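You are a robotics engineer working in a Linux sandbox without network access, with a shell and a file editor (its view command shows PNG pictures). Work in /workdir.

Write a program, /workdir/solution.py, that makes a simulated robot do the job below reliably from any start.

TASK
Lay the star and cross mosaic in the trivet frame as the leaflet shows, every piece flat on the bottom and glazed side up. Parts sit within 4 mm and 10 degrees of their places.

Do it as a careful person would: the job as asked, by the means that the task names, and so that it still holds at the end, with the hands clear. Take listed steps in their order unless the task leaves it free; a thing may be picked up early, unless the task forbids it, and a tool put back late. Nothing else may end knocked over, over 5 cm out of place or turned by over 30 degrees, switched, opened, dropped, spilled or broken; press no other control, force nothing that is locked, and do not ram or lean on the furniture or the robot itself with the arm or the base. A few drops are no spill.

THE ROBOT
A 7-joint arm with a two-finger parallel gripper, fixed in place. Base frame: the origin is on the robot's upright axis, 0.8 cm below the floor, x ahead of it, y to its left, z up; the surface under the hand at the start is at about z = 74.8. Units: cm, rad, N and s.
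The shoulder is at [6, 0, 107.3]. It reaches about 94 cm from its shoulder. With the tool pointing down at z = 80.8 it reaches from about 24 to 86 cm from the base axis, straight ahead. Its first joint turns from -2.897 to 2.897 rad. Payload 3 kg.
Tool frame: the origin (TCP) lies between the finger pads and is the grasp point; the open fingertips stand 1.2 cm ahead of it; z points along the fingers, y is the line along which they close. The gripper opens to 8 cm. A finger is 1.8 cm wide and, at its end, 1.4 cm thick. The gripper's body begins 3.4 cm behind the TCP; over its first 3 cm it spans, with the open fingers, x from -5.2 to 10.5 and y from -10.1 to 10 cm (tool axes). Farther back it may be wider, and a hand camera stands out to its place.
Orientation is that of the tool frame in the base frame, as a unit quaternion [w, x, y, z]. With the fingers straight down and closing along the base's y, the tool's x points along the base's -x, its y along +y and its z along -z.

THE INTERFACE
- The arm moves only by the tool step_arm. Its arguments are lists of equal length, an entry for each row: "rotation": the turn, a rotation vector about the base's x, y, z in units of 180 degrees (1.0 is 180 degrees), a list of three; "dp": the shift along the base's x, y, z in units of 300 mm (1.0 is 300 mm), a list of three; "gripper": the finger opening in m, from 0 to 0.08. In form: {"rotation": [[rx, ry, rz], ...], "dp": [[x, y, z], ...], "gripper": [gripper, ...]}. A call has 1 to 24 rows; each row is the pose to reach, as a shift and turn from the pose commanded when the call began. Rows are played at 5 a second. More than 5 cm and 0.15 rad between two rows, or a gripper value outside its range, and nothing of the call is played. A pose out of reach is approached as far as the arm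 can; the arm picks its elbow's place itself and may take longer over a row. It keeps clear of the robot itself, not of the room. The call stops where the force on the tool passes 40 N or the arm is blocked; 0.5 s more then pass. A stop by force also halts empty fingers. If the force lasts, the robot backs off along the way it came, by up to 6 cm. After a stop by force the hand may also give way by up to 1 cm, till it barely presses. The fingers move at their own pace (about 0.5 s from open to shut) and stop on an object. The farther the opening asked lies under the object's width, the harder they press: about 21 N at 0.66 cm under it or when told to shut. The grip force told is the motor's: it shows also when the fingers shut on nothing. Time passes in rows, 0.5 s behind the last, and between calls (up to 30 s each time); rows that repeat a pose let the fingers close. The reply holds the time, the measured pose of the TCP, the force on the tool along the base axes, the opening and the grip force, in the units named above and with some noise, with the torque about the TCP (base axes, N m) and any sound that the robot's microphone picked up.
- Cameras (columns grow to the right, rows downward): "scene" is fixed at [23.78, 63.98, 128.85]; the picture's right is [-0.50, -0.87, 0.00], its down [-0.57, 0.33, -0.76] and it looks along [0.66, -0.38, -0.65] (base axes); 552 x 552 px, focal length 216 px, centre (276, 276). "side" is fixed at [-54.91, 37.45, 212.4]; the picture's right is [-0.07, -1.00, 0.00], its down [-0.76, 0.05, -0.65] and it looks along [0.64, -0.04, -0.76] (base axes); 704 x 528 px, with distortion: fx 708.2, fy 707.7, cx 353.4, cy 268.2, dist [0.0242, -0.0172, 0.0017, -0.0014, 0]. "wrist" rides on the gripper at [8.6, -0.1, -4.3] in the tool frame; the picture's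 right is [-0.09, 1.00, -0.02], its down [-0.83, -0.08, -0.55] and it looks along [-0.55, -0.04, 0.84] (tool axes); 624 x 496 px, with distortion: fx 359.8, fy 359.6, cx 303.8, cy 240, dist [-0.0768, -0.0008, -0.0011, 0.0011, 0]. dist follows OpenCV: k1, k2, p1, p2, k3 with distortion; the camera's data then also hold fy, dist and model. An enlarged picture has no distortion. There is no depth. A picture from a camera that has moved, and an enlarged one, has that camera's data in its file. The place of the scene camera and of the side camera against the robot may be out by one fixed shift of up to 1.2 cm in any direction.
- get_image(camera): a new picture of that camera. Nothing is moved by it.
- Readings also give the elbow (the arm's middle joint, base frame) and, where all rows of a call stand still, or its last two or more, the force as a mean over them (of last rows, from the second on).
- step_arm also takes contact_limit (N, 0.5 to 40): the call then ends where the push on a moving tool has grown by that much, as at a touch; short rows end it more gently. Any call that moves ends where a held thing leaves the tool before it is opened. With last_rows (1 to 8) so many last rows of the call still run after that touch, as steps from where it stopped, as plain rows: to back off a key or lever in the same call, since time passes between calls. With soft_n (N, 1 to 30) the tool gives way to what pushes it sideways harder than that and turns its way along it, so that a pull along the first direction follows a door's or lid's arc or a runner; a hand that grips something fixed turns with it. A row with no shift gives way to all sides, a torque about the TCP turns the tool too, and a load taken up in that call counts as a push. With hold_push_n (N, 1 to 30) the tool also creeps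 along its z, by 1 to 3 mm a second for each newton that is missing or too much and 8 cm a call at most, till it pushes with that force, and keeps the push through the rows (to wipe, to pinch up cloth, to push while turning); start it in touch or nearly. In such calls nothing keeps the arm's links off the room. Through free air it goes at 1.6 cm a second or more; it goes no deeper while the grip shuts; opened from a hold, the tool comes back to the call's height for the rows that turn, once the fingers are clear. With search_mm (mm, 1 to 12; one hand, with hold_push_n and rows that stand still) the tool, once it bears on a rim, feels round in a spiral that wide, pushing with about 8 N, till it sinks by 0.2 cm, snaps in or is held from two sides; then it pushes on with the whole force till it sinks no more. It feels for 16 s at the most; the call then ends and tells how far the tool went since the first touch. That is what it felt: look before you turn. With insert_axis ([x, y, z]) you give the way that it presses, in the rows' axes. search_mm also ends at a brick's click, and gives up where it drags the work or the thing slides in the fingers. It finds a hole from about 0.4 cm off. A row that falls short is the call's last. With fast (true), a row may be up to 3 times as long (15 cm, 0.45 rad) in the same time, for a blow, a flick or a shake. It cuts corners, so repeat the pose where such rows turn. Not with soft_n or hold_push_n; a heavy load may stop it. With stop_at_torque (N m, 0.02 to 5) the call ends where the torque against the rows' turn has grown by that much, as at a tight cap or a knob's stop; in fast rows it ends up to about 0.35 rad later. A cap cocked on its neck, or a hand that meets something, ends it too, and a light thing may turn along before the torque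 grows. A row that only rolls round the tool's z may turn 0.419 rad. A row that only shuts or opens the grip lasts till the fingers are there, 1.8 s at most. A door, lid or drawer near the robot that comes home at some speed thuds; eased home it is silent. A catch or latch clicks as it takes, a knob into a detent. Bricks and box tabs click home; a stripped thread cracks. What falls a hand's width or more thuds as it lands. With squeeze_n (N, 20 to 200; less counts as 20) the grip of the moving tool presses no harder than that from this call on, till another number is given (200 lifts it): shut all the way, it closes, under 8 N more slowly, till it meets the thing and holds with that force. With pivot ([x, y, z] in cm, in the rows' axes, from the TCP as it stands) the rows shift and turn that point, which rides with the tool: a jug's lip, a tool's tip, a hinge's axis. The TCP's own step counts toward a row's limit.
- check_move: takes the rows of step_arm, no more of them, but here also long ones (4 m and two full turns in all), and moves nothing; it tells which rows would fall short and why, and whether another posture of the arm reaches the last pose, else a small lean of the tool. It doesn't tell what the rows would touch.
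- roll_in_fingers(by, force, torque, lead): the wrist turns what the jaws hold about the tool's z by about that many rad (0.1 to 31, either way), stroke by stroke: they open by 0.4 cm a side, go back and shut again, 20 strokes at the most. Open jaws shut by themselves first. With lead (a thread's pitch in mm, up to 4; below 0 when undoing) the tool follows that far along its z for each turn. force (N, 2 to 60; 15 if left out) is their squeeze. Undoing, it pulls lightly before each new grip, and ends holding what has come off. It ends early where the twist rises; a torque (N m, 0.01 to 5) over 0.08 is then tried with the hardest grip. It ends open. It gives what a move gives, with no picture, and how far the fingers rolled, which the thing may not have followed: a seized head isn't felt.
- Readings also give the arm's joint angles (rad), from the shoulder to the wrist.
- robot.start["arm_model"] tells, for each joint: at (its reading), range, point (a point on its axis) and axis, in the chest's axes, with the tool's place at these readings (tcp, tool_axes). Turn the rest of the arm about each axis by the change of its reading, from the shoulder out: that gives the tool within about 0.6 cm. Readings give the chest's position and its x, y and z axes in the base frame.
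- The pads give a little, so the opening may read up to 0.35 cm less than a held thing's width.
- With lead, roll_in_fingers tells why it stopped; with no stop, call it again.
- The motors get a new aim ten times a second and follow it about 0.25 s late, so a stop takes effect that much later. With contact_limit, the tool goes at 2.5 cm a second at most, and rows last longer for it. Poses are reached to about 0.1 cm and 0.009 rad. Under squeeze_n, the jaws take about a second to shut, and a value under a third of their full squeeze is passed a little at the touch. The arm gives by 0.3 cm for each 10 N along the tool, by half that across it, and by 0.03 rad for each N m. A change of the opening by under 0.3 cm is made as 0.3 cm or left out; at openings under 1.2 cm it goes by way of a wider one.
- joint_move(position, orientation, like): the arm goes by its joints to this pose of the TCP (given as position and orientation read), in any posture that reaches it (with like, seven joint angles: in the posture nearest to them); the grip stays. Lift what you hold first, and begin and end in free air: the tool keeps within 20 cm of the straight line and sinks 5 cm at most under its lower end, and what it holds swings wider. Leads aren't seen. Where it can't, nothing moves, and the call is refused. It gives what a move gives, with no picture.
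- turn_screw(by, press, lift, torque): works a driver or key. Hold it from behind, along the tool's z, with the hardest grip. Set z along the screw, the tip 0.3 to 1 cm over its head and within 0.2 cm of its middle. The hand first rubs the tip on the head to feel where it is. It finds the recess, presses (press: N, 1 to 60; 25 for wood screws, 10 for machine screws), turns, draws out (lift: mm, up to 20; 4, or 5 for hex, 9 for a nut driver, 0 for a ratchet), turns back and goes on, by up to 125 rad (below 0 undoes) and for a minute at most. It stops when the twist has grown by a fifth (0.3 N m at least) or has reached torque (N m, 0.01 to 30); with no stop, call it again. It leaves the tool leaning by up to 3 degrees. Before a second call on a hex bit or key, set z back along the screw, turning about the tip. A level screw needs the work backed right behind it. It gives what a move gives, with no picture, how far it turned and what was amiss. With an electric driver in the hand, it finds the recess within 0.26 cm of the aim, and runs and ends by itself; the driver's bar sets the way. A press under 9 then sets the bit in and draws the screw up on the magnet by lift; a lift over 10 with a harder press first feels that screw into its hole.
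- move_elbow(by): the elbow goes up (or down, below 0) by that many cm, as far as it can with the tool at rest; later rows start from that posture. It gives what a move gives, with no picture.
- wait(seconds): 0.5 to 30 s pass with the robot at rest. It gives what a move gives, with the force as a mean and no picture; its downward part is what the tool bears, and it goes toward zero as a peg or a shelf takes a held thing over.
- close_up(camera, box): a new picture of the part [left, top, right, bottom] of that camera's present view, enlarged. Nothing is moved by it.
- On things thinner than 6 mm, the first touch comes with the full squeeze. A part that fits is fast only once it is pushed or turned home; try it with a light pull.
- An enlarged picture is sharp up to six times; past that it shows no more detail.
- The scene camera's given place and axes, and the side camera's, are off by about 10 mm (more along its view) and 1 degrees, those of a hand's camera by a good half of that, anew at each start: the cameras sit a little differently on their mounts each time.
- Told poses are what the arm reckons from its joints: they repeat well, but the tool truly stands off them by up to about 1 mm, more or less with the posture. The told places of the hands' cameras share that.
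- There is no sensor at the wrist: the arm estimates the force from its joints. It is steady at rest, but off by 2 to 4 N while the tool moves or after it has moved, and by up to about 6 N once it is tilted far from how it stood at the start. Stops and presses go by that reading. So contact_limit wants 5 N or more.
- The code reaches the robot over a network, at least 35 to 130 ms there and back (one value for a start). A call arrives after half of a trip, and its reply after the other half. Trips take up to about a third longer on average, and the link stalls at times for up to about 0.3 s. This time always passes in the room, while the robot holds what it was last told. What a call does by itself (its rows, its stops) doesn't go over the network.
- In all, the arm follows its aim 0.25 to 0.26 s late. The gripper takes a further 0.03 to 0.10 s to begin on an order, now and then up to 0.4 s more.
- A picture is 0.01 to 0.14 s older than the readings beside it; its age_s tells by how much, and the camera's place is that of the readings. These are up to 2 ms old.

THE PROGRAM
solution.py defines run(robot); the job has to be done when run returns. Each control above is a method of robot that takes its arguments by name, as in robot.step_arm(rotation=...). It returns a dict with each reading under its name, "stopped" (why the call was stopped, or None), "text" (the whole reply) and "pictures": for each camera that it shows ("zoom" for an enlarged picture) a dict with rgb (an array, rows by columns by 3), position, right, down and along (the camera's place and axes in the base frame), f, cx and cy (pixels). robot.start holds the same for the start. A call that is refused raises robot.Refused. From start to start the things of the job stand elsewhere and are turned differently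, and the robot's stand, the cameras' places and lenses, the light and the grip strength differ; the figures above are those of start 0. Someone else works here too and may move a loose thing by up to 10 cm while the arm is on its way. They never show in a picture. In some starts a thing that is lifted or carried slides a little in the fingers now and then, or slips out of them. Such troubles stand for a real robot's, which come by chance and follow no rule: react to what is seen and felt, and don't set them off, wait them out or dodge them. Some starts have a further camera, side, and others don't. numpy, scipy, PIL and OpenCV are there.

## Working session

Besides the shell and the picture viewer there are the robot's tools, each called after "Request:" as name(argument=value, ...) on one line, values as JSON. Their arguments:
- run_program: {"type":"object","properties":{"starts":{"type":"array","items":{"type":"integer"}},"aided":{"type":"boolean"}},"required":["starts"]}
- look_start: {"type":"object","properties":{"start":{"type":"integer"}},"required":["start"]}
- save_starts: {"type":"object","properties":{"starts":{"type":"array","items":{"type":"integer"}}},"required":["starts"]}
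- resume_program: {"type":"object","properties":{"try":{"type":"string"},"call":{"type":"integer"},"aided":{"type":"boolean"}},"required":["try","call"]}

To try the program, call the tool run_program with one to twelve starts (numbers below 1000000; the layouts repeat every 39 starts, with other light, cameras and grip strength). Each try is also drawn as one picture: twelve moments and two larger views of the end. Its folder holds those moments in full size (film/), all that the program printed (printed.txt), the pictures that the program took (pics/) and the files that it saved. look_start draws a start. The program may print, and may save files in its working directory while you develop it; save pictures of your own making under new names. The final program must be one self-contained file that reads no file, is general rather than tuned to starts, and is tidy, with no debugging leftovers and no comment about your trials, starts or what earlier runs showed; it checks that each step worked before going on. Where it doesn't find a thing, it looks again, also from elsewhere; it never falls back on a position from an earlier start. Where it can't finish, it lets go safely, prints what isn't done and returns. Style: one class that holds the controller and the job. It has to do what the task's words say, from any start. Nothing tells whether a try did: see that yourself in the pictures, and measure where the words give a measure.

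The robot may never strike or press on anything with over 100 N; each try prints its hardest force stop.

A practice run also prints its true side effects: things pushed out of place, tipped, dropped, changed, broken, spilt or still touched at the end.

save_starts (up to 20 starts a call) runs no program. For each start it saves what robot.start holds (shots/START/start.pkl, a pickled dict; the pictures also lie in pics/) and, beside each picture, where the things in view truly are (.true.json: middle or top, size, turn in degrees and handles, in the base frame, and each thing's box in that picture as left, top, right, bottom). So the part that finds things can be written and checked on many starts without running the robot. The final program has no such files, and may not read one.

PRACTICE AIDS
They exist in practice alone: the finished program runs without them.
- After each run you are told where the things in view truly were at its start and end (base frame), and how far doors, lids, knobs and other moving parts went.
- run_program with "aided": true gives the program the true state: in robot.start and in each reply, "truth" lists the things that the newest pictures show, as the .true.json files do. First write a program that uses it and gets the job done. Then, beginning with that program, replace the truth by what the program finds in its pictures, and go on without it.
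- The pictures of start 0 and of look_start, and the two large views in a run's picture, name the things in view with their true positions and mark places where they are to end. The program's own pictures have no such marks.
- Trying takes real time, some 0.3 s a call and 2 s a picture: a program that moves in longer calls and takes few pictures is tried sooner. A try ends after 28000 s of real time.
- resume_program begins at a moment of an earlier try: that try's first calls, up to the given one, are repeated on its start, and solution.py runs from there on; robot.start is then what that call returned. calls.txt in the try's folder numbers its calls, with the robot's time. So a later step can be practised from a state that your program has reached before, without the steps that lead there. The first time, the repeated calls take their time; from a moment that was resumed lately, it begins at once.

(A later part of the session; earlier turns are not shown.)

```bash
cd /workdir && cat dev/parts/c_things.py dev/parts/d_hand.py
```

```text
# ---------------------------------------------------------------------------- things in pictures
SLIDING = (0.5, 0.5, 0, 0, 0, 0.1)
TUMBLING = (0.5, 0.5, 0.5, 0.2, 0.2, 0.15)


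def fit_pose(sights, pose, spread, reaches):
    """Fit a thing's pose, free by spread along and about its own axes. Gives pose, seen and agree."""
    to_cameras = [np.linalg.inv(sight.view.pose) @ pose for sight in sights]
    offset, seen, agree = fit_edges(sights, lambda d: [p @ offset_pose(d) for p in to_cameras], spread, reaches)
    return pose @ offset_pose(offset), seen.mean(), agree.mean()


def glaze_of(view, kind, pose):
    """A piece's colour, how uneven that is, and how it differs from what lies round it."""
    points, normals = along_outline(OUTLINE[kind], 0.2, 0.3)
    inside, outside = (sample(view.colours, project(view, carried(pose, at_height(points + side * normals, THICK))))
                       for side in (-0.33, 0.33))
    colour = np.median(inside, axis=0)
    return (colour, np.percentile(np.linalg.norm(inside - colour, axis=1), 70),
            np.percentile(np.linalg.norm(outside - colour, axis=1), 20))


def name_by_glaze(kind, tint):
    """What a piece of this kind is, given its colour less the table's; None if it can't be one."""
    brightness, warmth, green = tint
    if kind == 'star':
        return 'yellow star' if warmth > 0.08 else 'blue star'
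    fits = {'cross': warmth < -0.05 and green > 0.05,
            'edge': brightness > 0 and abs(warmth) < 0.3 and abs(green) < 0.18,
            'corner': green > 0.08 + 0.6 * abs(warmth + 0.08) - 0.02}[kind]
    return kind if fits else None


def piece_at(view, kind, pose, ground):
    """The piece that a view shows at a pose, if its colour fits; vivid tells how sure its name is."""
    tint = glaze_of(view, kind, pose)[0] - ground
    name = name_by_glaze(kind, tint)
    return name and SimpleNamespace(kind=kind, name=name, pose=pose, vivid=abs(tint[1] - 0.08), grip=None)


def find_pieces(view, kind, centre, half, size, table_colour):
    """The pieces of a kind that lie flat on the table, within half of a point on it."""
    pieces = []
    for pose in match_outline(view, kind, centre + [0, 0, THICK * size], half, sized([size]), 0.16, 0.45)[:150]:
        ground = table_colour(view, pose[:2, 3])
        if piece_at(view, kind, pose, ground):
            pose, seen, agree = fit_pose([sight_of(view, kind)], pose, SLIDING, (0.3, 0.2, 0.15))
            _, uneven, contrast = glaze_of(view, kind, pose)
            if seen > 0.85 and agree > (0.7 if contrast > 2 * uneven + 0.08 else 0.88):
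                pieces.append(piece_at(view, kind, pose, ground))
    return [piece for piece in pieces if piece]


def find_tumbled(views, kind, centre, half, size, table_colour):
    """The pieces of a kind round a point, at any height and tilt, best first. The first view is a steep one."""
    shapes = sized([size])
    shapes += [offset_pose([0, 0, 0, *turned([35 * DEG, 0], axis * DEG), 0]) @ shapes[0] for axis in (0, 45, 90, 135)]
    ground = table_colour(views[0], centre[:2])
    sights = [sight_of(view, kind, walls=False) for view in views]
    matches = [pose for pose in match_outline(views[0], kind, centre, half, shapes, 0.14, 0.4)[:200]
               if piece_at(views[0], kind, pose, ground)]
    found = []
    for match in matches[:12]:
        top = middle_of(kind, match)
        mirror = np.diag([1, 1, -1, 1])
        other_way = level_pose(*top, 0) @ mirror @ level_pose(*-top, 0) @ match @ level_pose(0, 0, 2 * THICK, 0) @ mirror
        ray = (views[0].pose[:3, 3] - top) / (views[0].pose[2, 3] - top[2])
        fits = [fit_pose(sights, level_pose(*(rise * ray), 0) @ pose, TUMBLING, (0.45, 0.35, 0.25, 0.15))
                for rise in (-1, 0, 1) for pose in (match, other_way)[:1 + (apart(kind, match, other_way) > 0.1)]]
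        pose, seen, agree = fit_pose(sights, max(fits, key=lambda fit: fit[2])[0], TUMBLING, (0.4, 0.25, 0.15, 0.1))
        if seen > 0.6 and agree > 0.72:
            found.append((agree, piece_at(views[0], kind, pose, ground)))
    return [piece for _, piece in sorted(found, key=lambda fit: -fit[0]) if piece]


# The leaflet's sheet in its own measure: 90 wide, 64 high, from the top left.
SHEET = np.array([90, 64])
SHEET_LEAN = 30 * DEG
SHEET_STARS = {(-1, 1): (74.4, 43.6), (1, 1): (80.9, 43.6), (-1, -1): (74.4, 50.1), (1, -1): (80.9, 50.1)}
SHEET_STAR_STEPS = [(85.1, 9.2), (20.2, 37.4)]


def sheet_sketch():
    """How dark and how colourful the leaflet is, whatever the colours of its stars."""
    sketch = np.zeros((640, 900, 2), np.float32)
    trivet = np.array([(70, 140), (215, 163), (183, 290), (125, 280), (113, 333), (80, 327), (92, 275), (38, 265)])
    for shift, tone in [((0, 0), (0.9, 0.7)), ((218, 0), (0.3, 0.3)), ((432, 0), (0.3, 0.3)),
                        ((648, 0), (0.5, 0.5)), ((0, 284), (0.5, 0.5)), ((432, 252), (1.0, 0.8))]:
        cv2.fillPoly(sketch, [trivet + shift], tone)
    for left, top, right, bottom, tone in [(30, 14, 755, 54, (0.5, 0)), (236, 415, 450, 627, (0.5, 0.6)),
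                                           (700, 392, 853, 545, (1.0, 0.8)), (762, 545, 795, 614, (0.9, 0.7)),
                                           (674, 352, 875, 376, (0.4, 0))]:
        cv2.rectangle(sketch, (left, top), (right, bottom), tone, -1)
    for step in range(6):
        left, top = 22 + 216 * (step % 4), 68 + 282 * (step // 4)
        cv2.rectangle(sketch, (left, top), (left + 26, top + 48), (0.9, 0), -1)
        cv2.circle(sketch, (left + 181, top + 24), 22, (0.2, 0.1) if step == 2 else (0.8, 0.8), -1)
    return cv2.resize(sketch, tuple(SHEET), interpolation=cv2.INTER_AREA)


def on_sheet(stand, z, spots):
    """Base points of spots on the leaflet. Its stand is the middle of its foot, yaw and width."""
    x, y, yaw, width = stand
    across, up = np.moveaxis((np.asarray(spots) - SHEET * [0.5, 1]) * [1, -1] * width / SHEET[0], -1, 0)
    return carried(level_pose(x, y, z, yaw), np.stack([across, up * np.sin(SHEET_LEAN), up * np.cos(SHEET_LEAN)], -1))


def find_leaflet(view, z):
    """The stand at which a leaflet on the table at height z fits a view best, and how well."""
    colourful = np.linalg.norm(view.colours[..., 1:] - np.median(view.colours[..., 1:], axis=(0, 1)), axis=2)
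    tones = np.dstack([-view.colours[..., 0], colourful]).astype(np.float32)
    sketch = sheet_sketch()
    spots = np.dstack(np.meshgrid(np.arange(SHEET[0]), np.arange(SHEET[1]))) + 0.5

    def matcher(every):
        picture = cv2.GaussianBlur(tones, (0, 0), every * view.focal[0] / 280)
        wanted = cv2.GaussianBlur(sketch, (0, 0), 0.4 * every)[2:-1:every, 2:-1:every]
        wanted = wanted - wanted.mean(axis=(0, 1))

        def mismatch(stand):
            got = sample(picture, project(view, on_sheet(stand, z, spots[2:-1:every, 2:-1:every])))
            got -= got.mean(axis=(0, 1))
            return -float((got * wanted).sum() / np.sqrt(((got ** 2 + 0.003).sum()) * (wanted ** 2).sum()))
        return mismatch

    def polished(mismatch, stand):
        simplex = stand + np.vstack([np.zeros(4), np.diag([1.5, 1.5, 0.08, 2])])
        return minimize(mismatch, stand, method='Nelder-Mead',
                        options={'initial_simplex': simplex, 'xatol': 0.02, 'fatol': 1e-4})

    heading = np.arctan2(view.pose[1, 2], view.pose[0, 2])
    stands = [np.array([*(view.pose[:2, 3] + turned([ahead, aside], heading)), heading + (turn - 90) * DEG, 43])
              for ahead in range(18, 70, 4) for aside in range(-30, 31, 3) for turn in (-36, -12, 12, 36)]
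    rough = matcher(4)
    best = min((polished(rough, stand) for stand in sorted(stands, key=rough)[:8]), key=lambda r: r.fun)
    best = polished(matcher(1), best.x)
    return best.x, -best.fun


def read_stars(view, stand, z):
    """The star that the leaflet shows in each quarter of the frame, and the order of their steps."""
    def name_at(spot):
        patch = project(view, on_sheet(stand, z, plane_grid(spot, 1.3, 0.5)))
        warmth = np.median(sample(view.colours, patch)[..., 1]) - paper
        return 'yellow star' if warmth > 0.3 else 'blue star' if warmth < -0.3 else None

    title = project(view, on_sheet(stand, z, np.linspace((3, 3), (87, 3), 80)))
    paper = np.median(sample(view.colours, title)[:, 1])
    return {quarter: name_at(spot) for quarter, spot in SHEET_STARS.items()}, [name_at(s) for s in SHEET_STAR_STEPS]


def map_table(views, grid, z, frame):
    """Which cells of a grid are bare table in some view, and which lie within the table's edges."""
    ring = carried(frame, at_height(along_outline(OUTLINE['frame'] * 1.35, 0.5)[0], 0))
    round_frame = [sample(view.colours, pixels)[in_sight(view.hidden, pixels)]
                   for view in views for pixels in [project(view, ring)]]
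    colour = np.median(np.vstack(round_frame), axis=0)
    bare = np.zeros(grid.shape[:2], bool)
    shown = bare.copy()
    for view in views:
        colours, seen = from_above(view, grid, z)
        tint = cv2.medianBlur(colours, 3) - colour
        seen &= np.linalg.norm(grid - view.pose[:2, 3], axis=2) < 1.4 * (view.pose[2, 3] - z)
        rough = ndimage.morphological_gradient(tint[..., 0], 3) > 0.16
        bare |= ndimage.binary_opening(seen & ~rough & (tint[..., 0] > -0.6)
                                       & (np.linalg.norm(tint[..., 1:], axis=2) < 0.12), np.ones((3, 3)))
        shown |= seen
    labels, _ = ndimage.label(bare)
    near_frame = bare & (np.linalg.norm(grid - frame[:2, 3], axis=2) < 16)
    bare = labels == np.bincount(labels[near_frame], minlength=1).argmax()
    top = np.zeros(bare.shape, np.uint8)
    cv2.fillConvexPoly(top, cv2.convexHull(cv2.findNonZero(bare.astype(np.uint8))), 1)
    return bare, shown & (top > 0)


# ---------------------------------------------------------------------------- the hand
SHOULDER = np.array([6.0, 0.0, 107.3])
FLANGE, FINGERTIP = 20.7, 1.24     # behind and ahead of the TCP
FINGER_HALF_WIDTH = 0.9
FINGER_THICK = 1.45
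# The rail, the box at its back, the camera, the wrist and the fingers, as boxes in the tool's axes.
HAND = np.array([[(-2.6, -10.4, -12.5), (2.6, 10.4, -3.4)], [(-5.3, -2.0, -9.0), (0.0, 2.0, -3.4)],
                 [(0.0, -2.8, -10.0), (11.6, 2.8, -3.2)], [(-7.5, -8.0, -30.0), (6.0, 8.0, -10.0)],
                 [(-1.0, -2.5, -3.4), (1.0, 2.5, FINGERTIP)]])
BODY = HAND[:3]
BODY_CORNERS = np.array([corner for box in BODY for corner in itertools.product(*box.T)])


def azimuth(point):
    return np.arctan2(point[1] - SHOULDER[1], point[0] - SHOULDER[0])


def round_shoulder(radius, angle):
    return SHOULDER[:2] + turned([radius, 0], angle)


def tool_pose(stance):
    """At yaw 0 the hand's camera is on the robot's side; a lean above 0 lowers it."""
    pose = level_pose(*stance[:3], 0)
    pose[:3, :3] = Rotation.from_euler('ZXY', [stance[3], stance[5], np.pi - stance[4]]).as_matrix()
    return pose


def stance_of(pose):
    """The stance for a tool pose, its yaw counted from the middle of the wrist's range."""
    middle = azimuth(pose[:3, 3]) + 45 * DEG
    yaw = middle + wrapped(np.arctan2(-pose[0, 1], pose[1, 1]) - middle)
    return np.array([*pose[:3, 3], yaw, np.arctan2(-pose[2, 0], -pose[2, 2]), np.arcsin(pose[2, 1])])


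def stance_with(spot, point, angles):
    """The stance with these angles that brings a spot of the tool to a point."""
    return np.r_[point - carried(tool_pose(np.r_[0, 0, 0, angles]), spot), angles]


def holding(pose, grip):
    """The stance at which a piece in this grip has the given pose."""
    return stance_of(pose @ np.linalg.inv(grip.held))


def raised(stance, by):
    return stance + [0, 0, by, 0, 0, 0]


def read_pose(reading):
    pose = np.eye(4)
    pose[:3, :3] = Rotation.from_quat(np.roll(reading['orientation'], -1)).as_matrix()
    pose[:3, 3] = reading['position']
    return pose


def strain(stance):
    """A cost for coming near the end of the arm's reach or of the wrist's range; 100 beyond."""
    pointing = tool_pose(stance)[:3, 2]
    flange = stance[:3] - FLANGE * pointing - SHOULDER
    stretch = np.hypot(flange @ pointing, np.linalg.norm(np.cross(flange, pointing)) - 8.8)
    twist = abs(stance[3] - azimuth(stance) - 45 * DEG) / DEG
    beyond = stretch > 71.2 or twist > 160 or np.linalg.norm(stance[:2]) < 30
    return 100 * beyond + max(stretch - 69.5, 0) + max(twist - 140, 0) / 10


def room(boxes, stance, points):
    """The least distance from points to boxes that ride on the tool; below 0 inside."""
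    seen = carried(np.linalg.inv(tool_pose(stance)), points)[:, None]
    beyond = np.maximum(boxes[:, 0] - seen, seen - boxes[:, 1])
    distances = np.linalg.norm(np.maximum(beyond, 0), axis=2) + np.minimum(beyond.max(axis=2), 0)
    return distances.min(initial=99)


def crowding(distance, wanted, least):
    """A cost for having less room than wanted; 100 more under the least."""
    return 100 * (distance < least) + 8 * max((wanted - distance) / (wanted - least), 0) ** 2


def finger_boxes(narrow, wide):
    """The space that the fingers sweep between two openings."""
    inner, outer = narrow / 2, wide / 2 + FINGER_THICK
    return np.array([[(-FINGER_HALF_WIDTH, low, -3.4), (FINGER_HALF_WIDTH, high, FINGERTIP)]
                     for low, high in ((inner, outer), (-outer, -inner))])


def grips_of(kind, size):
    """The ways to hold a piece by the upper part of its walls: its pose in the tool, width, cost."""
    leg = (JOINT + ARM) / 2
    # A place, the tool's yaw, a cost, and the way in which the fingers keep off the piece's other arm.
    places = {'corner': [((ARM, leg), 0, 0, (1, 0)), ((leg, ARM), 90, 0, (0, 1)),
                         ((ARM, leg), 180, 5, (1, 0)), ((leg, ARM), 270, 5, (0, 1))],
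              'edge': [((0, ARM), 90, 0, (0, 1)), ((0, ARM), 270, 3, (0, 1)),
                       ((0, (JOINT + TIP) / 2), 0, 0.5, (0, 0)), ((0, (JOINT + TIP) / 2), 180, 0.5, (0, 0))],
              'star': [((0, 0), 22.5 + 45 * k, 0, (0, 0)) for k in range(8)],
              'cross': [((0, 0), 45 + 90 * k, 0, (0, 0)) for k in range(4)]}[kind]
    outline = along_outline(OUTLINE[kind], 0.02)[0] * size
    depth = 0.78 * size if SYMMETRY[kind] > 1 else 0.55
    grips = []
    for (place, yaw, cost, way), lean in itertools.product(places, np.array([0, 10, 25, -10, -20, -28, -35]) * DEG):
        height = max(THICK * size - depth, 0.22 + FINGER_HALF_WIDTH * abs(np.sin(lean)))
        over_arm = max(lean * (turned([1, 0], yaw * DEG) @ way), 0)
        off = 0.22 + FINGER_HALF_WIDTH / np.cos(over_arm) + (THICK * size - height) * np.tan(over_arm)
        spot = np.multiply(place, size) + np.multiply(way, off)
        along, across = turned(outline - spot, -yaw * DEG).T
        tool = tool_pose(stance_with([0, 0, FINGERTIP], np.r_[spot, height], [yaw * DEG, lean, 0]))
        grips.append(SimpleNamespace(held=np.linalg.inv(tool) @ level_pose(0, 0, 0, 0, size),
                                     width=np.ptp(across[np.abs(along) < FINGER_HALF_WIDTH]),
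                                     cost=cost + 4 * abs(lean) + 25 * lean ** 2))
    return grips


def paint_fingers(view, tool, gap, length):
    """Mark in a view what the fingers hide, down to this length ahead of the TCP."""
    for side in (-1, 1):
        tip, root = (carried(tool, [(x * half, side * (gap / 2 + y * thick), z)
                                    for x, y in ((-1, 0), (1, 0), (1, 1), (-1, 1))])
                     for half, thick, z in ((FINGER_HALF_WIDTH, FINGER_THICK, length), (1.1, 3.0, -3.6)))
        paint_solid(view.hidden, view, tip, root, round(view.focal[0] / 100))
```

```bash
cd /workdir && sed -n 1,420p dev/parts/e_job.py
```

```text
# ---------------------------------------------------------------------------- the job
CARRY = 3.3     # height of a carried piece over the table, in the kit's measure
SNUG = 0.2      # a laid piece is slid home if a corner of it is farther off than this
ALLOWED = 0.4


class MosaicJob:
    """Holds the robot, what it has seen so far, and the steps of the job."""

    def __init__(self, robot):
        self.robot = robot
        self.reading = robot.start
        self.commanded = read_pose(robot.start)
        self.stance = stance_of(self.commanded)
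        self.opening = 0.0
        self.mishaps = np.zeros((0, 6))     # stances at which something went wrong
        self.mount = np.linalg.inv(self.commanded) @ camera_pose(robot.start['pictures']['wrist'])
        self.correction = np.eye(4)
        self.table = SHOULDER[2] - 33       # a first guess: the height of the robot's own plate
        self.size = 1.0
        self.frame = None
        self.leaflet = None
        self.grid = plane_grid(SHOULDER, 110, 0.5)
        self.bare = self.margin = None
        self.standing = np.zeros((0, 3))
        self.loose = []
        self.slots = []
        self.held = None

    # ------------------------------------------------------------------ moving
    def play(self, stances, **options):
        """Play stances as rows. False if the arm was stopped or fell short."""
        for first in range(0, len(stances), 20):
            poses = [tool_pose(stance) for stance in stances[first:first + 20]]
            self.reading = self.robot.step_arm(
                rotation=[(Rotation.from_matrix(p[:3, :3] @ self.commanded[:3, :3].T).as_rotvec() / np.pi).tolist()
                          for p in poses],
                dp=[((p[:3, 3] - self.commanded[:3, 3]) / 30).tolist() for p in poses],
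                gripper=[self.opening / 100] * len(poses), **options)
            if self.reading['stopped'] or any('out of reach' in key for key in self.reading):
                self.commanded = read_pose(self.reading)
                self.stance = stance_of(self.commanded)
                return False
            self.commanded = poses[-1]
        self.stance = np.array(stances[-1])
        return True

    @staticmethod
    def between(start, goal, step):
        way = goal - start
        rows = int(max(np.linalg.norm(way[:3]) / step, np.linalg.norm(way[3:]) / 0.115)) + 1
        return list(np.linspace(start, goal, rows + 1)[1:])

    def glide(self, goal, step=3.5, **options):
        return self.play(self.between(self.stance, goal, step), **options)

    def feel_to(self, goal, step):
        """Move slowly and stop at a touch. True if nothing was touched."""
        return self.glide(goal, step, contact_limit=6)

    def set_fingers(self, opening):
        self.opening = float(np.clip(opening, 0, 8))
        self.play([self.stance] * 2)
        return self.reading['finger_gap']

    def settle(self):
        """Let the arm come to rest, and keep the reckoned pose from drifting off the measured one."""
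        self.reading = self.robot.wait(seconds=0.5)
        off = np.linalg.inv(self.commanded) @ read_pose(self.reading)
        self.commanded = self.commanded @ offset_pose(
            0.25 * np.r_[off[:3, 3], Rotation.from_matrix(off[:3, :3]).as_rotvec()])

    def note_mishap(self, stance):
        self.mishaps = np.vstack([self.mishaps, stance])

    def risk(self, stance):
        """A cost for a stance that is hard to reach, has failed before or is near what stands on the table."""
        near = self.standing[np.linalg.norm(self.standing[:, :2] - stance[:2], axis=1) < 28]
        unlike = np.linalg.norm((self.mishaps - stance) / [3, 3, 20, 0.3, 0.15, 0.15], axis=1)
        return strain(stance) + crowding(room(HAND, stance, near), 2.5, 0.6) + 4 * np.exp(-unlike ** 2).sum() ** 2

    def inland(self, points):
        """How far points lie within the table's edges."""
        return sample(self.margin, (np.asarray(points)[:, :2] - self.grid[0, 0]) / 0.5)

    def travel(self, goal):
        """Go to a stance by a free way. A held piece stays low and over the table."""
        start = self.stance
        higher = max(start[2], goal[2])
        levels = [higher, higher + 5] if self.held else self.table + np.array([9, 14, 21, 35])
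        spots = [start[:2], goal[:2], (start[:2] + goal[:2]) / 2]
        spots += [round_shoulder(radius, azimuth(spot)) for spot in spots for radius in (70, 62, 54, 46)]
        unavoidable = max(self.risk(start), self.risk(goal))
        best = None
        for z, spot in itertools.product(levels, [None] + spots):
            turn = [] if spot is None else [np.r_[spot, z, start[3:]], np.r_[spot, z, goal[3:]]]
            way = [start, np.r_[start[:2], z, start[3:]], *turn, np.r_[goal[:2], z, goal[3:]], goal]
            if spot is None and not self.held:
                way = [start, raised(start, max(z - start[2], 0)), raised(goal, max(z - goal[2], 0)), goal]
            cost = (np.linalg.norm(np.diff(way, axis=0)[:, :3], axis=1).sum() / 20 + 0.3 * len(turn)
                    + (z - higher if self.held else 0))
            if best and cost >= best[0]:
                continue
            rows = [row for a, b in zip(way, way[1:]) for row in self.between(a, b, 2.0)]
            cost += max(max(map(self.risk, rows)) - unavoidable, 0)
            if self.held:
                cost += 2 * max(min(6, *self.inland([start, goal])) - self.inland(rows).min(), 0)
            if not best or cost < best[0]:
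                best = cost, way
        return all(self.swing(stance) for stance in best[1][1:] if np.abs(stance - self.stance).max() > 1e-3)

    def swing(self, goal):
        """Go straight through free air, and bring the elbow back up whenever it has sunk aside."""
        rows = self.between(self.stance, goal, 2.0 if self.held else 4.0)
        for stretch in np.array_split(rows, len(rows) // 15 + 1):
            arrived = self.play(stretch)
            if self.reading['stopped']:
                return False
            wrist = carried(self.commanded, [0, 0, -FLANGE])
            if not arrived or abs(turned(self.reading['elbow'][:2] - SHOULDER[:2], -azimuth(wrist))[1]) > 7:
                self.reading = self.robot.move_elbow(by=20)
            if not arrived and not self.glide(stretch[-1], 2.0):
                self.note_mishap(stretch[-1])
                return False
        return True

    # ------------------------------------------------------------------ looking
    def snap(self):
        self.settle()
        return self.view_of(self.robot.get_image(camera='wrist')['pictures']['wrist'])

    def zoom(self, points):
        """A view from the resting hand's camera, enlarged round some points."""
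        whole = make_view(self.robot.start['pictures']['wrist'], self.correction)
        whole.pose = read_pose(self.reading) @ self.mount @ self.correction
        pixels, extent = project(whole, points), np.array(whole.hidden.shape[::-1])
        half = extent / 2 * np.clip((np.ptp(pixels, axis=0) / extent).max() + 0.1, 0.2, 1)
        middle = np.clip((pixels.min(axis=0) + pixels.max(axis=0)) / 2, half, extent - half)
        box = np.r_[middle - half, middle + half].round().astype(int).tolist()
        return self.view_of(self.robot.close_up(camera='wrist', box=box)['pictures']['zoom'])

    def view_of(self, picture):
        view = make_view(picture, self.correction)
        view.tool, view.gap = view.told @ np.linalg.inv(self.mount), self.reading['finger_gap']
        return self.corrected(view)

    def corrected(self, view):
        view.pose = view.told @ self.correction
        view.hidden[:] = 0
        paint_fingers(view, view.tool, view.gap, 0.6 if self.held else FINGERTIP)
        return view

    def aimed(self, point, yaw, lean, distance):
        """The stance from which the hand's camera shows a point well clear of the fingers."""
        return stance_with(carried(self.mount, [0, -0.1 * distance, distance]), point, [yaw, lean, 0])

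    def overlook(self, angle, radius, lean):
        self.opening = 0.0
        self.travel(np.r_[round_shoulder(radius, angle), self.table + 35, angle, lean, 0])
        return self.snap()

    def look_at(self, point, distance, unlike=None):
        """View a point as steeply as the arm can, but from well aside of another view if one is given."""
        def cost(stance):
            eye = (tool_pose(stance) @ self.mount)[:3, 3]
            alike = max(0.5 * distance - np.linalg.norm(eye - unlike.pose[:3, 3]), 0) if unlike else 0
            return self.risk(stance) + 10 * stance[4] + abs(stance[3] - self.stance[3]) + 2 * alike

        self.opening = 0.0
        self.travel(min((self.aimed(point, self.stance[3] + turn * DEG, lean * DEG, distance)
                         for turn in range(-300, 301, 30) for lean in (-36, -26, -16, -6, 4)), key=cost))
        return self.snap()

    def table_colour(self, view, spot):
        """The colour that the bare table has in a view, near a spot."""
        cells = self.grid[::3, ::3][self.bare[::3, ::3]]
        pixels = project(view, at_height(cells[np.argsort(np.linalg.norm(cells - spot, axis=1))[:300]], self.table))
        pixels = pixels[in_sight(view.hidden, pixels)][:150]
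        return np.median(sample(view.colours, pixels) if len(pixels) else view.colours[::9, ::9].reshape(-1, 3), axis=0)

    # ------------------------------------------------------------------ getting to know the table
    def find_frame(self):
        """Look round from above until the frame shows."""
        first = azimuth(self.stance)
        toward_front = -1 if first > 30 * DEG else 1
        angles = [first + toward_front * turn * DEG for turn in (0, 25, 50, 75, -25, 100, -50, 125, -75, 150)]
        for radius, angle in itertools.product((60, 48), [a for a in angles if abs(a) < 125 * DEG]):
            view = self.overlook(angle, radius, -17 * DEG)
            for pose in match_outline(view, 'frame', np.r_[round_shoulder(radius, angle), self.table + RIM], 45,
                                      sized(np.arange(0.86, 1.17, 0.05)), 0.4, 0.66):
                self.frame, self.size = pose, pose[2, 2]
                return
        raise RuntimeError('the trivet frame was not found')

    def read_leaflet(self):
        """Find the leaflet and list the slots in the order of its steps. Gives the view of it."""
        for turn in (0, -12, 12, -30, 30, -50, 50):
            view = self.overlook(azimuth(self.frame[:3, 3]) + turn * DEG, 52, 28 * DEG)
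            self.leaflet, likeness = find_leaflet(view, self.table)
            stars, steps = read_stars(view, self.leaflet, self.table)
            if (likeness > 0.68 and set(steps) == {'blue star', 'yellow star'}
                    and all(list(stars.values()).count(name) == 2 for name in steps)):
                break
        else:
            raise RuntimeError('the leaflet could not be read')
        quarters = np.arange(4) * 90 * DEG
        places = [('corner', turned([-PITCH, -PITCH], yaw), yaw) for yaw in quarters]
        places += [('edge', turned([0, -PITCH], yaw), yaw) for yaw in quarters]
        places += [(name, np.multiply(quarter, PITCH / 2), 0)
                   for name in steps for quarter in stars if stars[quarter] == name]
        places += [('cross', (0, 0), 0)]
        self.slots = [SimpleNamespace(name=name, kind=name.split()[-1], place=level_pose(*spot, FLOOR, yaw),
                                      lies=None, slid=0) for name, spot, yaw in places]
        self.standing = self.leaflet_points()
        return view

    def leaflet_points(self):
        spots = np.dstack(np.meshgrid(np.linspace(0, SHEET[0], 31), np.linspace(0, SHEET[1], 22))).reshape(-1, 2)
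        return on_sheet(self.leaflet, self.table, spots) + at_height(turned([0, -0.5], self.leaflet[2]), 0)

    def sight_frame(self, turn, lean, distance):
        """A view of the empty frame with the pixels of its corners; None if it doesn't show."""
        centre = self.frame[:3, 3] + [0, 0, RIM]
        stances = [self.aimed(centre, azimuth(centre) + turn * DEG, tilt * DEG, distance + more)
                   for more in (0, 4, 8) for tilt in (lean, 0, -30)]
        self.travel(min(stances, key=lambda stance: max(self.risk(stance), 0.5)))
        view = self.snap()
        for pose in match_outline(view, 'frame', centre, 26, sized(self.size * np.arange(0.88, 1.13, 0.03)), 0.3, 0.45)[:2]:
            pose, seen, agree = fit_pose([sight_of(view, 'frame')], pose, (1, 1, 1, 0.03, 0.03, 0.1),
                                         (0.7, 0.5, 0.3, 0.2, 0.2))
            if seen > 0.6 and agree > 0.8:
                view.corners = project(view, ring_of('frame', pose, RIM))
                return view
        return None

    def calibrate(self):
        """Measure the camera's mount, the kit's size and the table's height on the empty frame."""
        views = [self.sight_frame(*how) for how in ((-85, 0, 21), (-20, -25, 29), (160, -20, 21), (100, 0, 24))]
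        views = [view for view in views if view]
        if len(views) < 3 or not self.fit_mount(views, self.table, 1.5):
            return False
        table = self.touch_floor() - FLOOR * self.size
        last = self.sight_frame(40, 0, 15)
        return abs(table - self.table) < 0.6 and bool(last) and self.fit_mount(views + [last], table, 0.002)

    def fit_mount(self, views, table, doubt):
        """Make the views of the frame agree, with the table's height known to within doubt."""
        spread = np.array([0.5, 0.5, 0.7, 0.01, 0.01, 0.01, 2, 2, doubt, 0.1, 0.1])
        guess = np.r_[np.zeros(6), self.frame[:2, 3], table, yaw_of(self.frame), self.size]

        def misses(scaled):
            numbers = guess + scaled * spread
            corners = ring_of('frame', level_pose(*numbers[6:]), RIM)
            return np.array([to_pixels(view, carried(np.linalg.inv(view.told @ offset_pose(numbers)), corners))
                             - view.corners for view in views])

        best = least_squares(lambda scaled: np.r_[misses(scaled).ravel(), 0.5 * scaled], np.zeros(len(guess))).x
        if np.abs(misses(best)).mean(axis=(1, 2)).max() > 1.2:
            return False
        found = guess + best * spread
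        self.correction, self.frame = offset_pose(found), level_pose(*found[6:])
        self.table, self.size = found[8], found[10]
        return True

    def touch_floor(self):
        """The height of the frame's bottom, felt with the shut fingers."""
        point = carried(self.frame, [0, 0, FLOOR]) + [0, 0, FINGERTIP]
        touch = min((np.r_[point, azimuth(point) + turn * DEG, 0, 0] for turn in (40, 10, 70, -20)), key=self.risk)
        if not self.travel(raised(touch, 4)):
            return np.inf
        if self.feel_to(raised(touch, 0.7), 0.3):
            self.feel_to(raised(touch, -0.9), 0.06)
        height = self.reading['position'][2] - FINGERTIP
        self.glide(raised(touch, 8))
        return height

    def sweep(self, radius, lean, turns):
        """Views from above along an arc round the robot, each with the point of the table under it."""
        for turn in turns:
            angle = azimuth(self.frame[:3, 3]) + turn * DEG
            yield self.overlook(angle, radius, lean * DEG), np.r_[round_shoulder(radius, angle), self.table]

    def survey(self):
        """Map the table round the frame: the loose pieces, and what else stands there."""
        views = [*self.sweep(48, -30, (-22, 12, 46)), *self.sweep(64, -19, (56, 32, 8, -16, -40))]
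        self.bare, top = map_table([view for view, _ in views], self.grid, self.table, self.frame)
        self.margin = 0.5 * ndimage.distance_transform_edt(top).astype(np.float32)
        for view, centre in views:
            self.notice(view, centre, 36)
        other = top & ~self.bare
        other[other] = cKDTree(np.vstack([self.lying(), self.leaflet_points()])[:, :2]).query(self.grid[other])[0] > 3
        labels, _ = ndimage.label(ndimage.binary_opening(other, np.ones((4, 4))))
        large = (np.bincount(labels.ravel()) * 0.5 ** 2 > 60)[labels]
        rim = (labels > 0) & ~ndimage.binary_erosion(labels > 0)
        self.standing = np.vstack([self.leaflet_points()]
                                  + [at_height(self.grid[rim & large][::3], self.table + z) for z in (2, 6, 10)])

    def prepare(self):
        self.find_frame()
        leaflet_view = self.read_leaflet()
        for _ in range(4):
            if self.calibrate():
                break
            self.find_frame()
        else:
            raise RuntimeError('the views of the frame do not agree')
        self.leaflet, _ = find_leaflet(self.corrected(leaflet_view), self.table)
        for _ in range(3):
            before = self.frame
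            self.standing = self.leaflet_points()
            self.survey()
            self.view_frame()
            if apart('frame', self.frame, before) < 1:
                break

    # ------------------------------------------------------------------ keeping track of things
    def laid(self, without=None):
        return [(slot.kind, self.frame @ slot.lies) for slot in self.slots
                if slot.lies is not None and slot is not without]

    def empty_slots(self, name=None):
        return [slot for slot in self.slots if slot.lies is None and name in (None, slot.name)]

    def pieces(self, without=None):
        return self.laid(without) + [(piece.kind, piece.pose) for piece in self.loose if piece is not without]

    def lying(self, without=None, near=None):
        """Points on top of the frame and the pieces, but for one piece or slot."""
        points = np.vstack([carried(pose, top_of(kind)) for kind, pose in [('frame', self.frame), *self.pieces(without)]])
        return points if near is None else points[np.linalg.norm(points[:, :2] - near[:2], axis=1) < 15]

    def astray(self, piece):
        """Whether a loose piece lies on anything but the table."""
        return np.abs(ring_of(piece.kind, piece.pose)[:, 2] - self.table).max() > 0.3

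    def forget(self, piece):
        self.loose = [other for other in self.loose if other is not piece]

    def replace(self, olds, piece):
        """Put a newly seen piece in the place of older sightings, keeping the surest name."""
        for old in olds:
            self.forget(old)
            if old.kind == piece.kind and old.vivid > piece.vivid:
                piece.name, piece.vivid = old.name, old.vivid
        self.loose.append(piece)

    def printed(self, piece):
        """Whether what looks like a piece is a part of the leaflet."""
        across, behind = turned(ring_of(piece.kind, piece.pose)[:, :2] - self.leaflet[:2], -self.leaflet[2]).T
        return np.any((behind > -0.5) & (np.abs(across) < self.leaflet[3] / 2 + behind / 2))

    def notice(self, view, centre, half):
        """Add the loose pieces that a view shows flat on the table round a point of it."""
        taken = [('frame', self.frame)] + [(piece.kind, piece.pose) for piece in self.loose if self.astray(piece)]
        for kind in COUNT:
            for piece in find_pieces(view, kind, np.r_[centre[:2], self.table], half, self.size, self.table_colour):
                seen = kind, piece.pose
                if not self.printed(piece) and not any(overlap(seen, thing) for thing in taken):
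                    self.replace([old for old in self.loose if overlap(seen, (old.kind, old.pose))], piece)
                    taken.append(seen)

    def notice_tumbled(self, views, kind, centre):
        """Add the missing pieces of a kind that two views show round a point, however they lie."""
        self.loose = [piece for piece in self.loose if piece.kind != kind or not self.astray(piece)
                      or np.linalg.norm(piece.pose[:2, 3] - centre[:2]) > 9]
        for piece in find_tumbled(views, kind, np.r_[centre[:2], self.table + 2.2 * self.size], 12, self.size,
                                  self.table_colour):
            known = [middle_of(*thing) for thing in self.pieces() if thing[0] == kind]
            foot = ring_of(kind, piece.pose)
            if (len(known) >= COUNT[kind] or self.printed(piece) or not -0.4 < foot[:, 2].min() - self.table < 2.6
                    or any(np.linalg.norm(middle_of(kind, piece.pose) - other) < 0.9 for other in known)):
                continue
            lying = self.lying(near=foot[0])
            bed = lying[depth_in(foot, lying) > 0.1, 2].max(initial=self.table)
            if np.abs(foot[:, 2] - bed).max() < 0.55:
                piece.pose = level_pose(*carried(piece.pose, [0, 0, THICK])[:2], bed, yaw_of(piece.pose), self.size)
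            self.loose.append(piece)

    def locate_frame(self, view, covers=()):
        """Fit the frame in a view, wherever near its last place it now is."""
        free = (0.5, 0.5, 0.03, 0, 0, 0.05)
        pose, seen, agree = fit_pose([sight_of(view, 'frame', [*covers, *self.laid()])], self.frame, free,
                                     (0.4, 0.25, 0.15, 0.1))
        if agree > 0.65 and seen > 0.08:
            self.frame = pose
            return True
        for match in match_outline(view, 'frame', carried(self.frame, [0, 0, RIM]), 30, sized([self.size]), 0.25, 0.4)[:3]:
            pose, seen, agree = fit_pose([sight_of(view, 'frame', covers)], match, free, (0.5, 0.3, 0.15, 0.1))
            if agree > 0.65 and seen > 0.5 and abs(wrapped(yaw_of(pose) - yaw_of(self.frame))) < 45 * DEG:
                self.frame = pose
                return True
        return False

    def view_frame(self):
        """A steep view of the whole frame, which is found anew if it was moved."""
        view = None
        for distance in (25, 36, 36, 40):
            before = self.frame
            view = self.look_at(carried(before, [0, 0, RIM]), distance, unlike=view)
            if self.locate_frame(view):
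                if distance > 25 or apart('frame', self.frame, before) > 3:
                    view = self.look_at(carried(self.frame, [0, 0, RIM]), 25)
                    self.locate_frame(view)
                return view
        raise RuntimeError('the trivet frame is no longer seen')

    def sight_slot(self, slot):
        """An enlarged view of a slot, its camera placed in the frame's own axes."""
        view = self.zoom(ring_of(slot.kind, self.frame @ slot.place, THICK))
        view.pose = np.linalg.inv(self.frame) @ view.pose
        return sight_of(view, slot.kind, walls=False)

    @staticmethod
    def inspect(slot, sights):
        """Note how a piece lies in a slot. False if none is seen there or, given two sights, it isn't flat."""
        fits = [fit_pose(sights, slot.place @ level_pose(*shift, 0, 0), SLIDING if len(sights) == 1 else TUMBLING,
                         (0.3, 0.2, 0.15, 0.1)) for shift in itertools.product((0, -0.4, 0.4), repeat=2)]
        pose, seen, agree = max(fits, key=lambda fit: fit[2] - 0.15 * apart(slot.kind, fit[0], slot.place))
        flat = np.abs(ring_of(slot.kind, pose)[:, 2] - FLOOR).max() < 0.38
        there = seen > 0.6 and agree > 0.72 and flat and apart(slot.kind, pose, slot.place) < 0.9
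```

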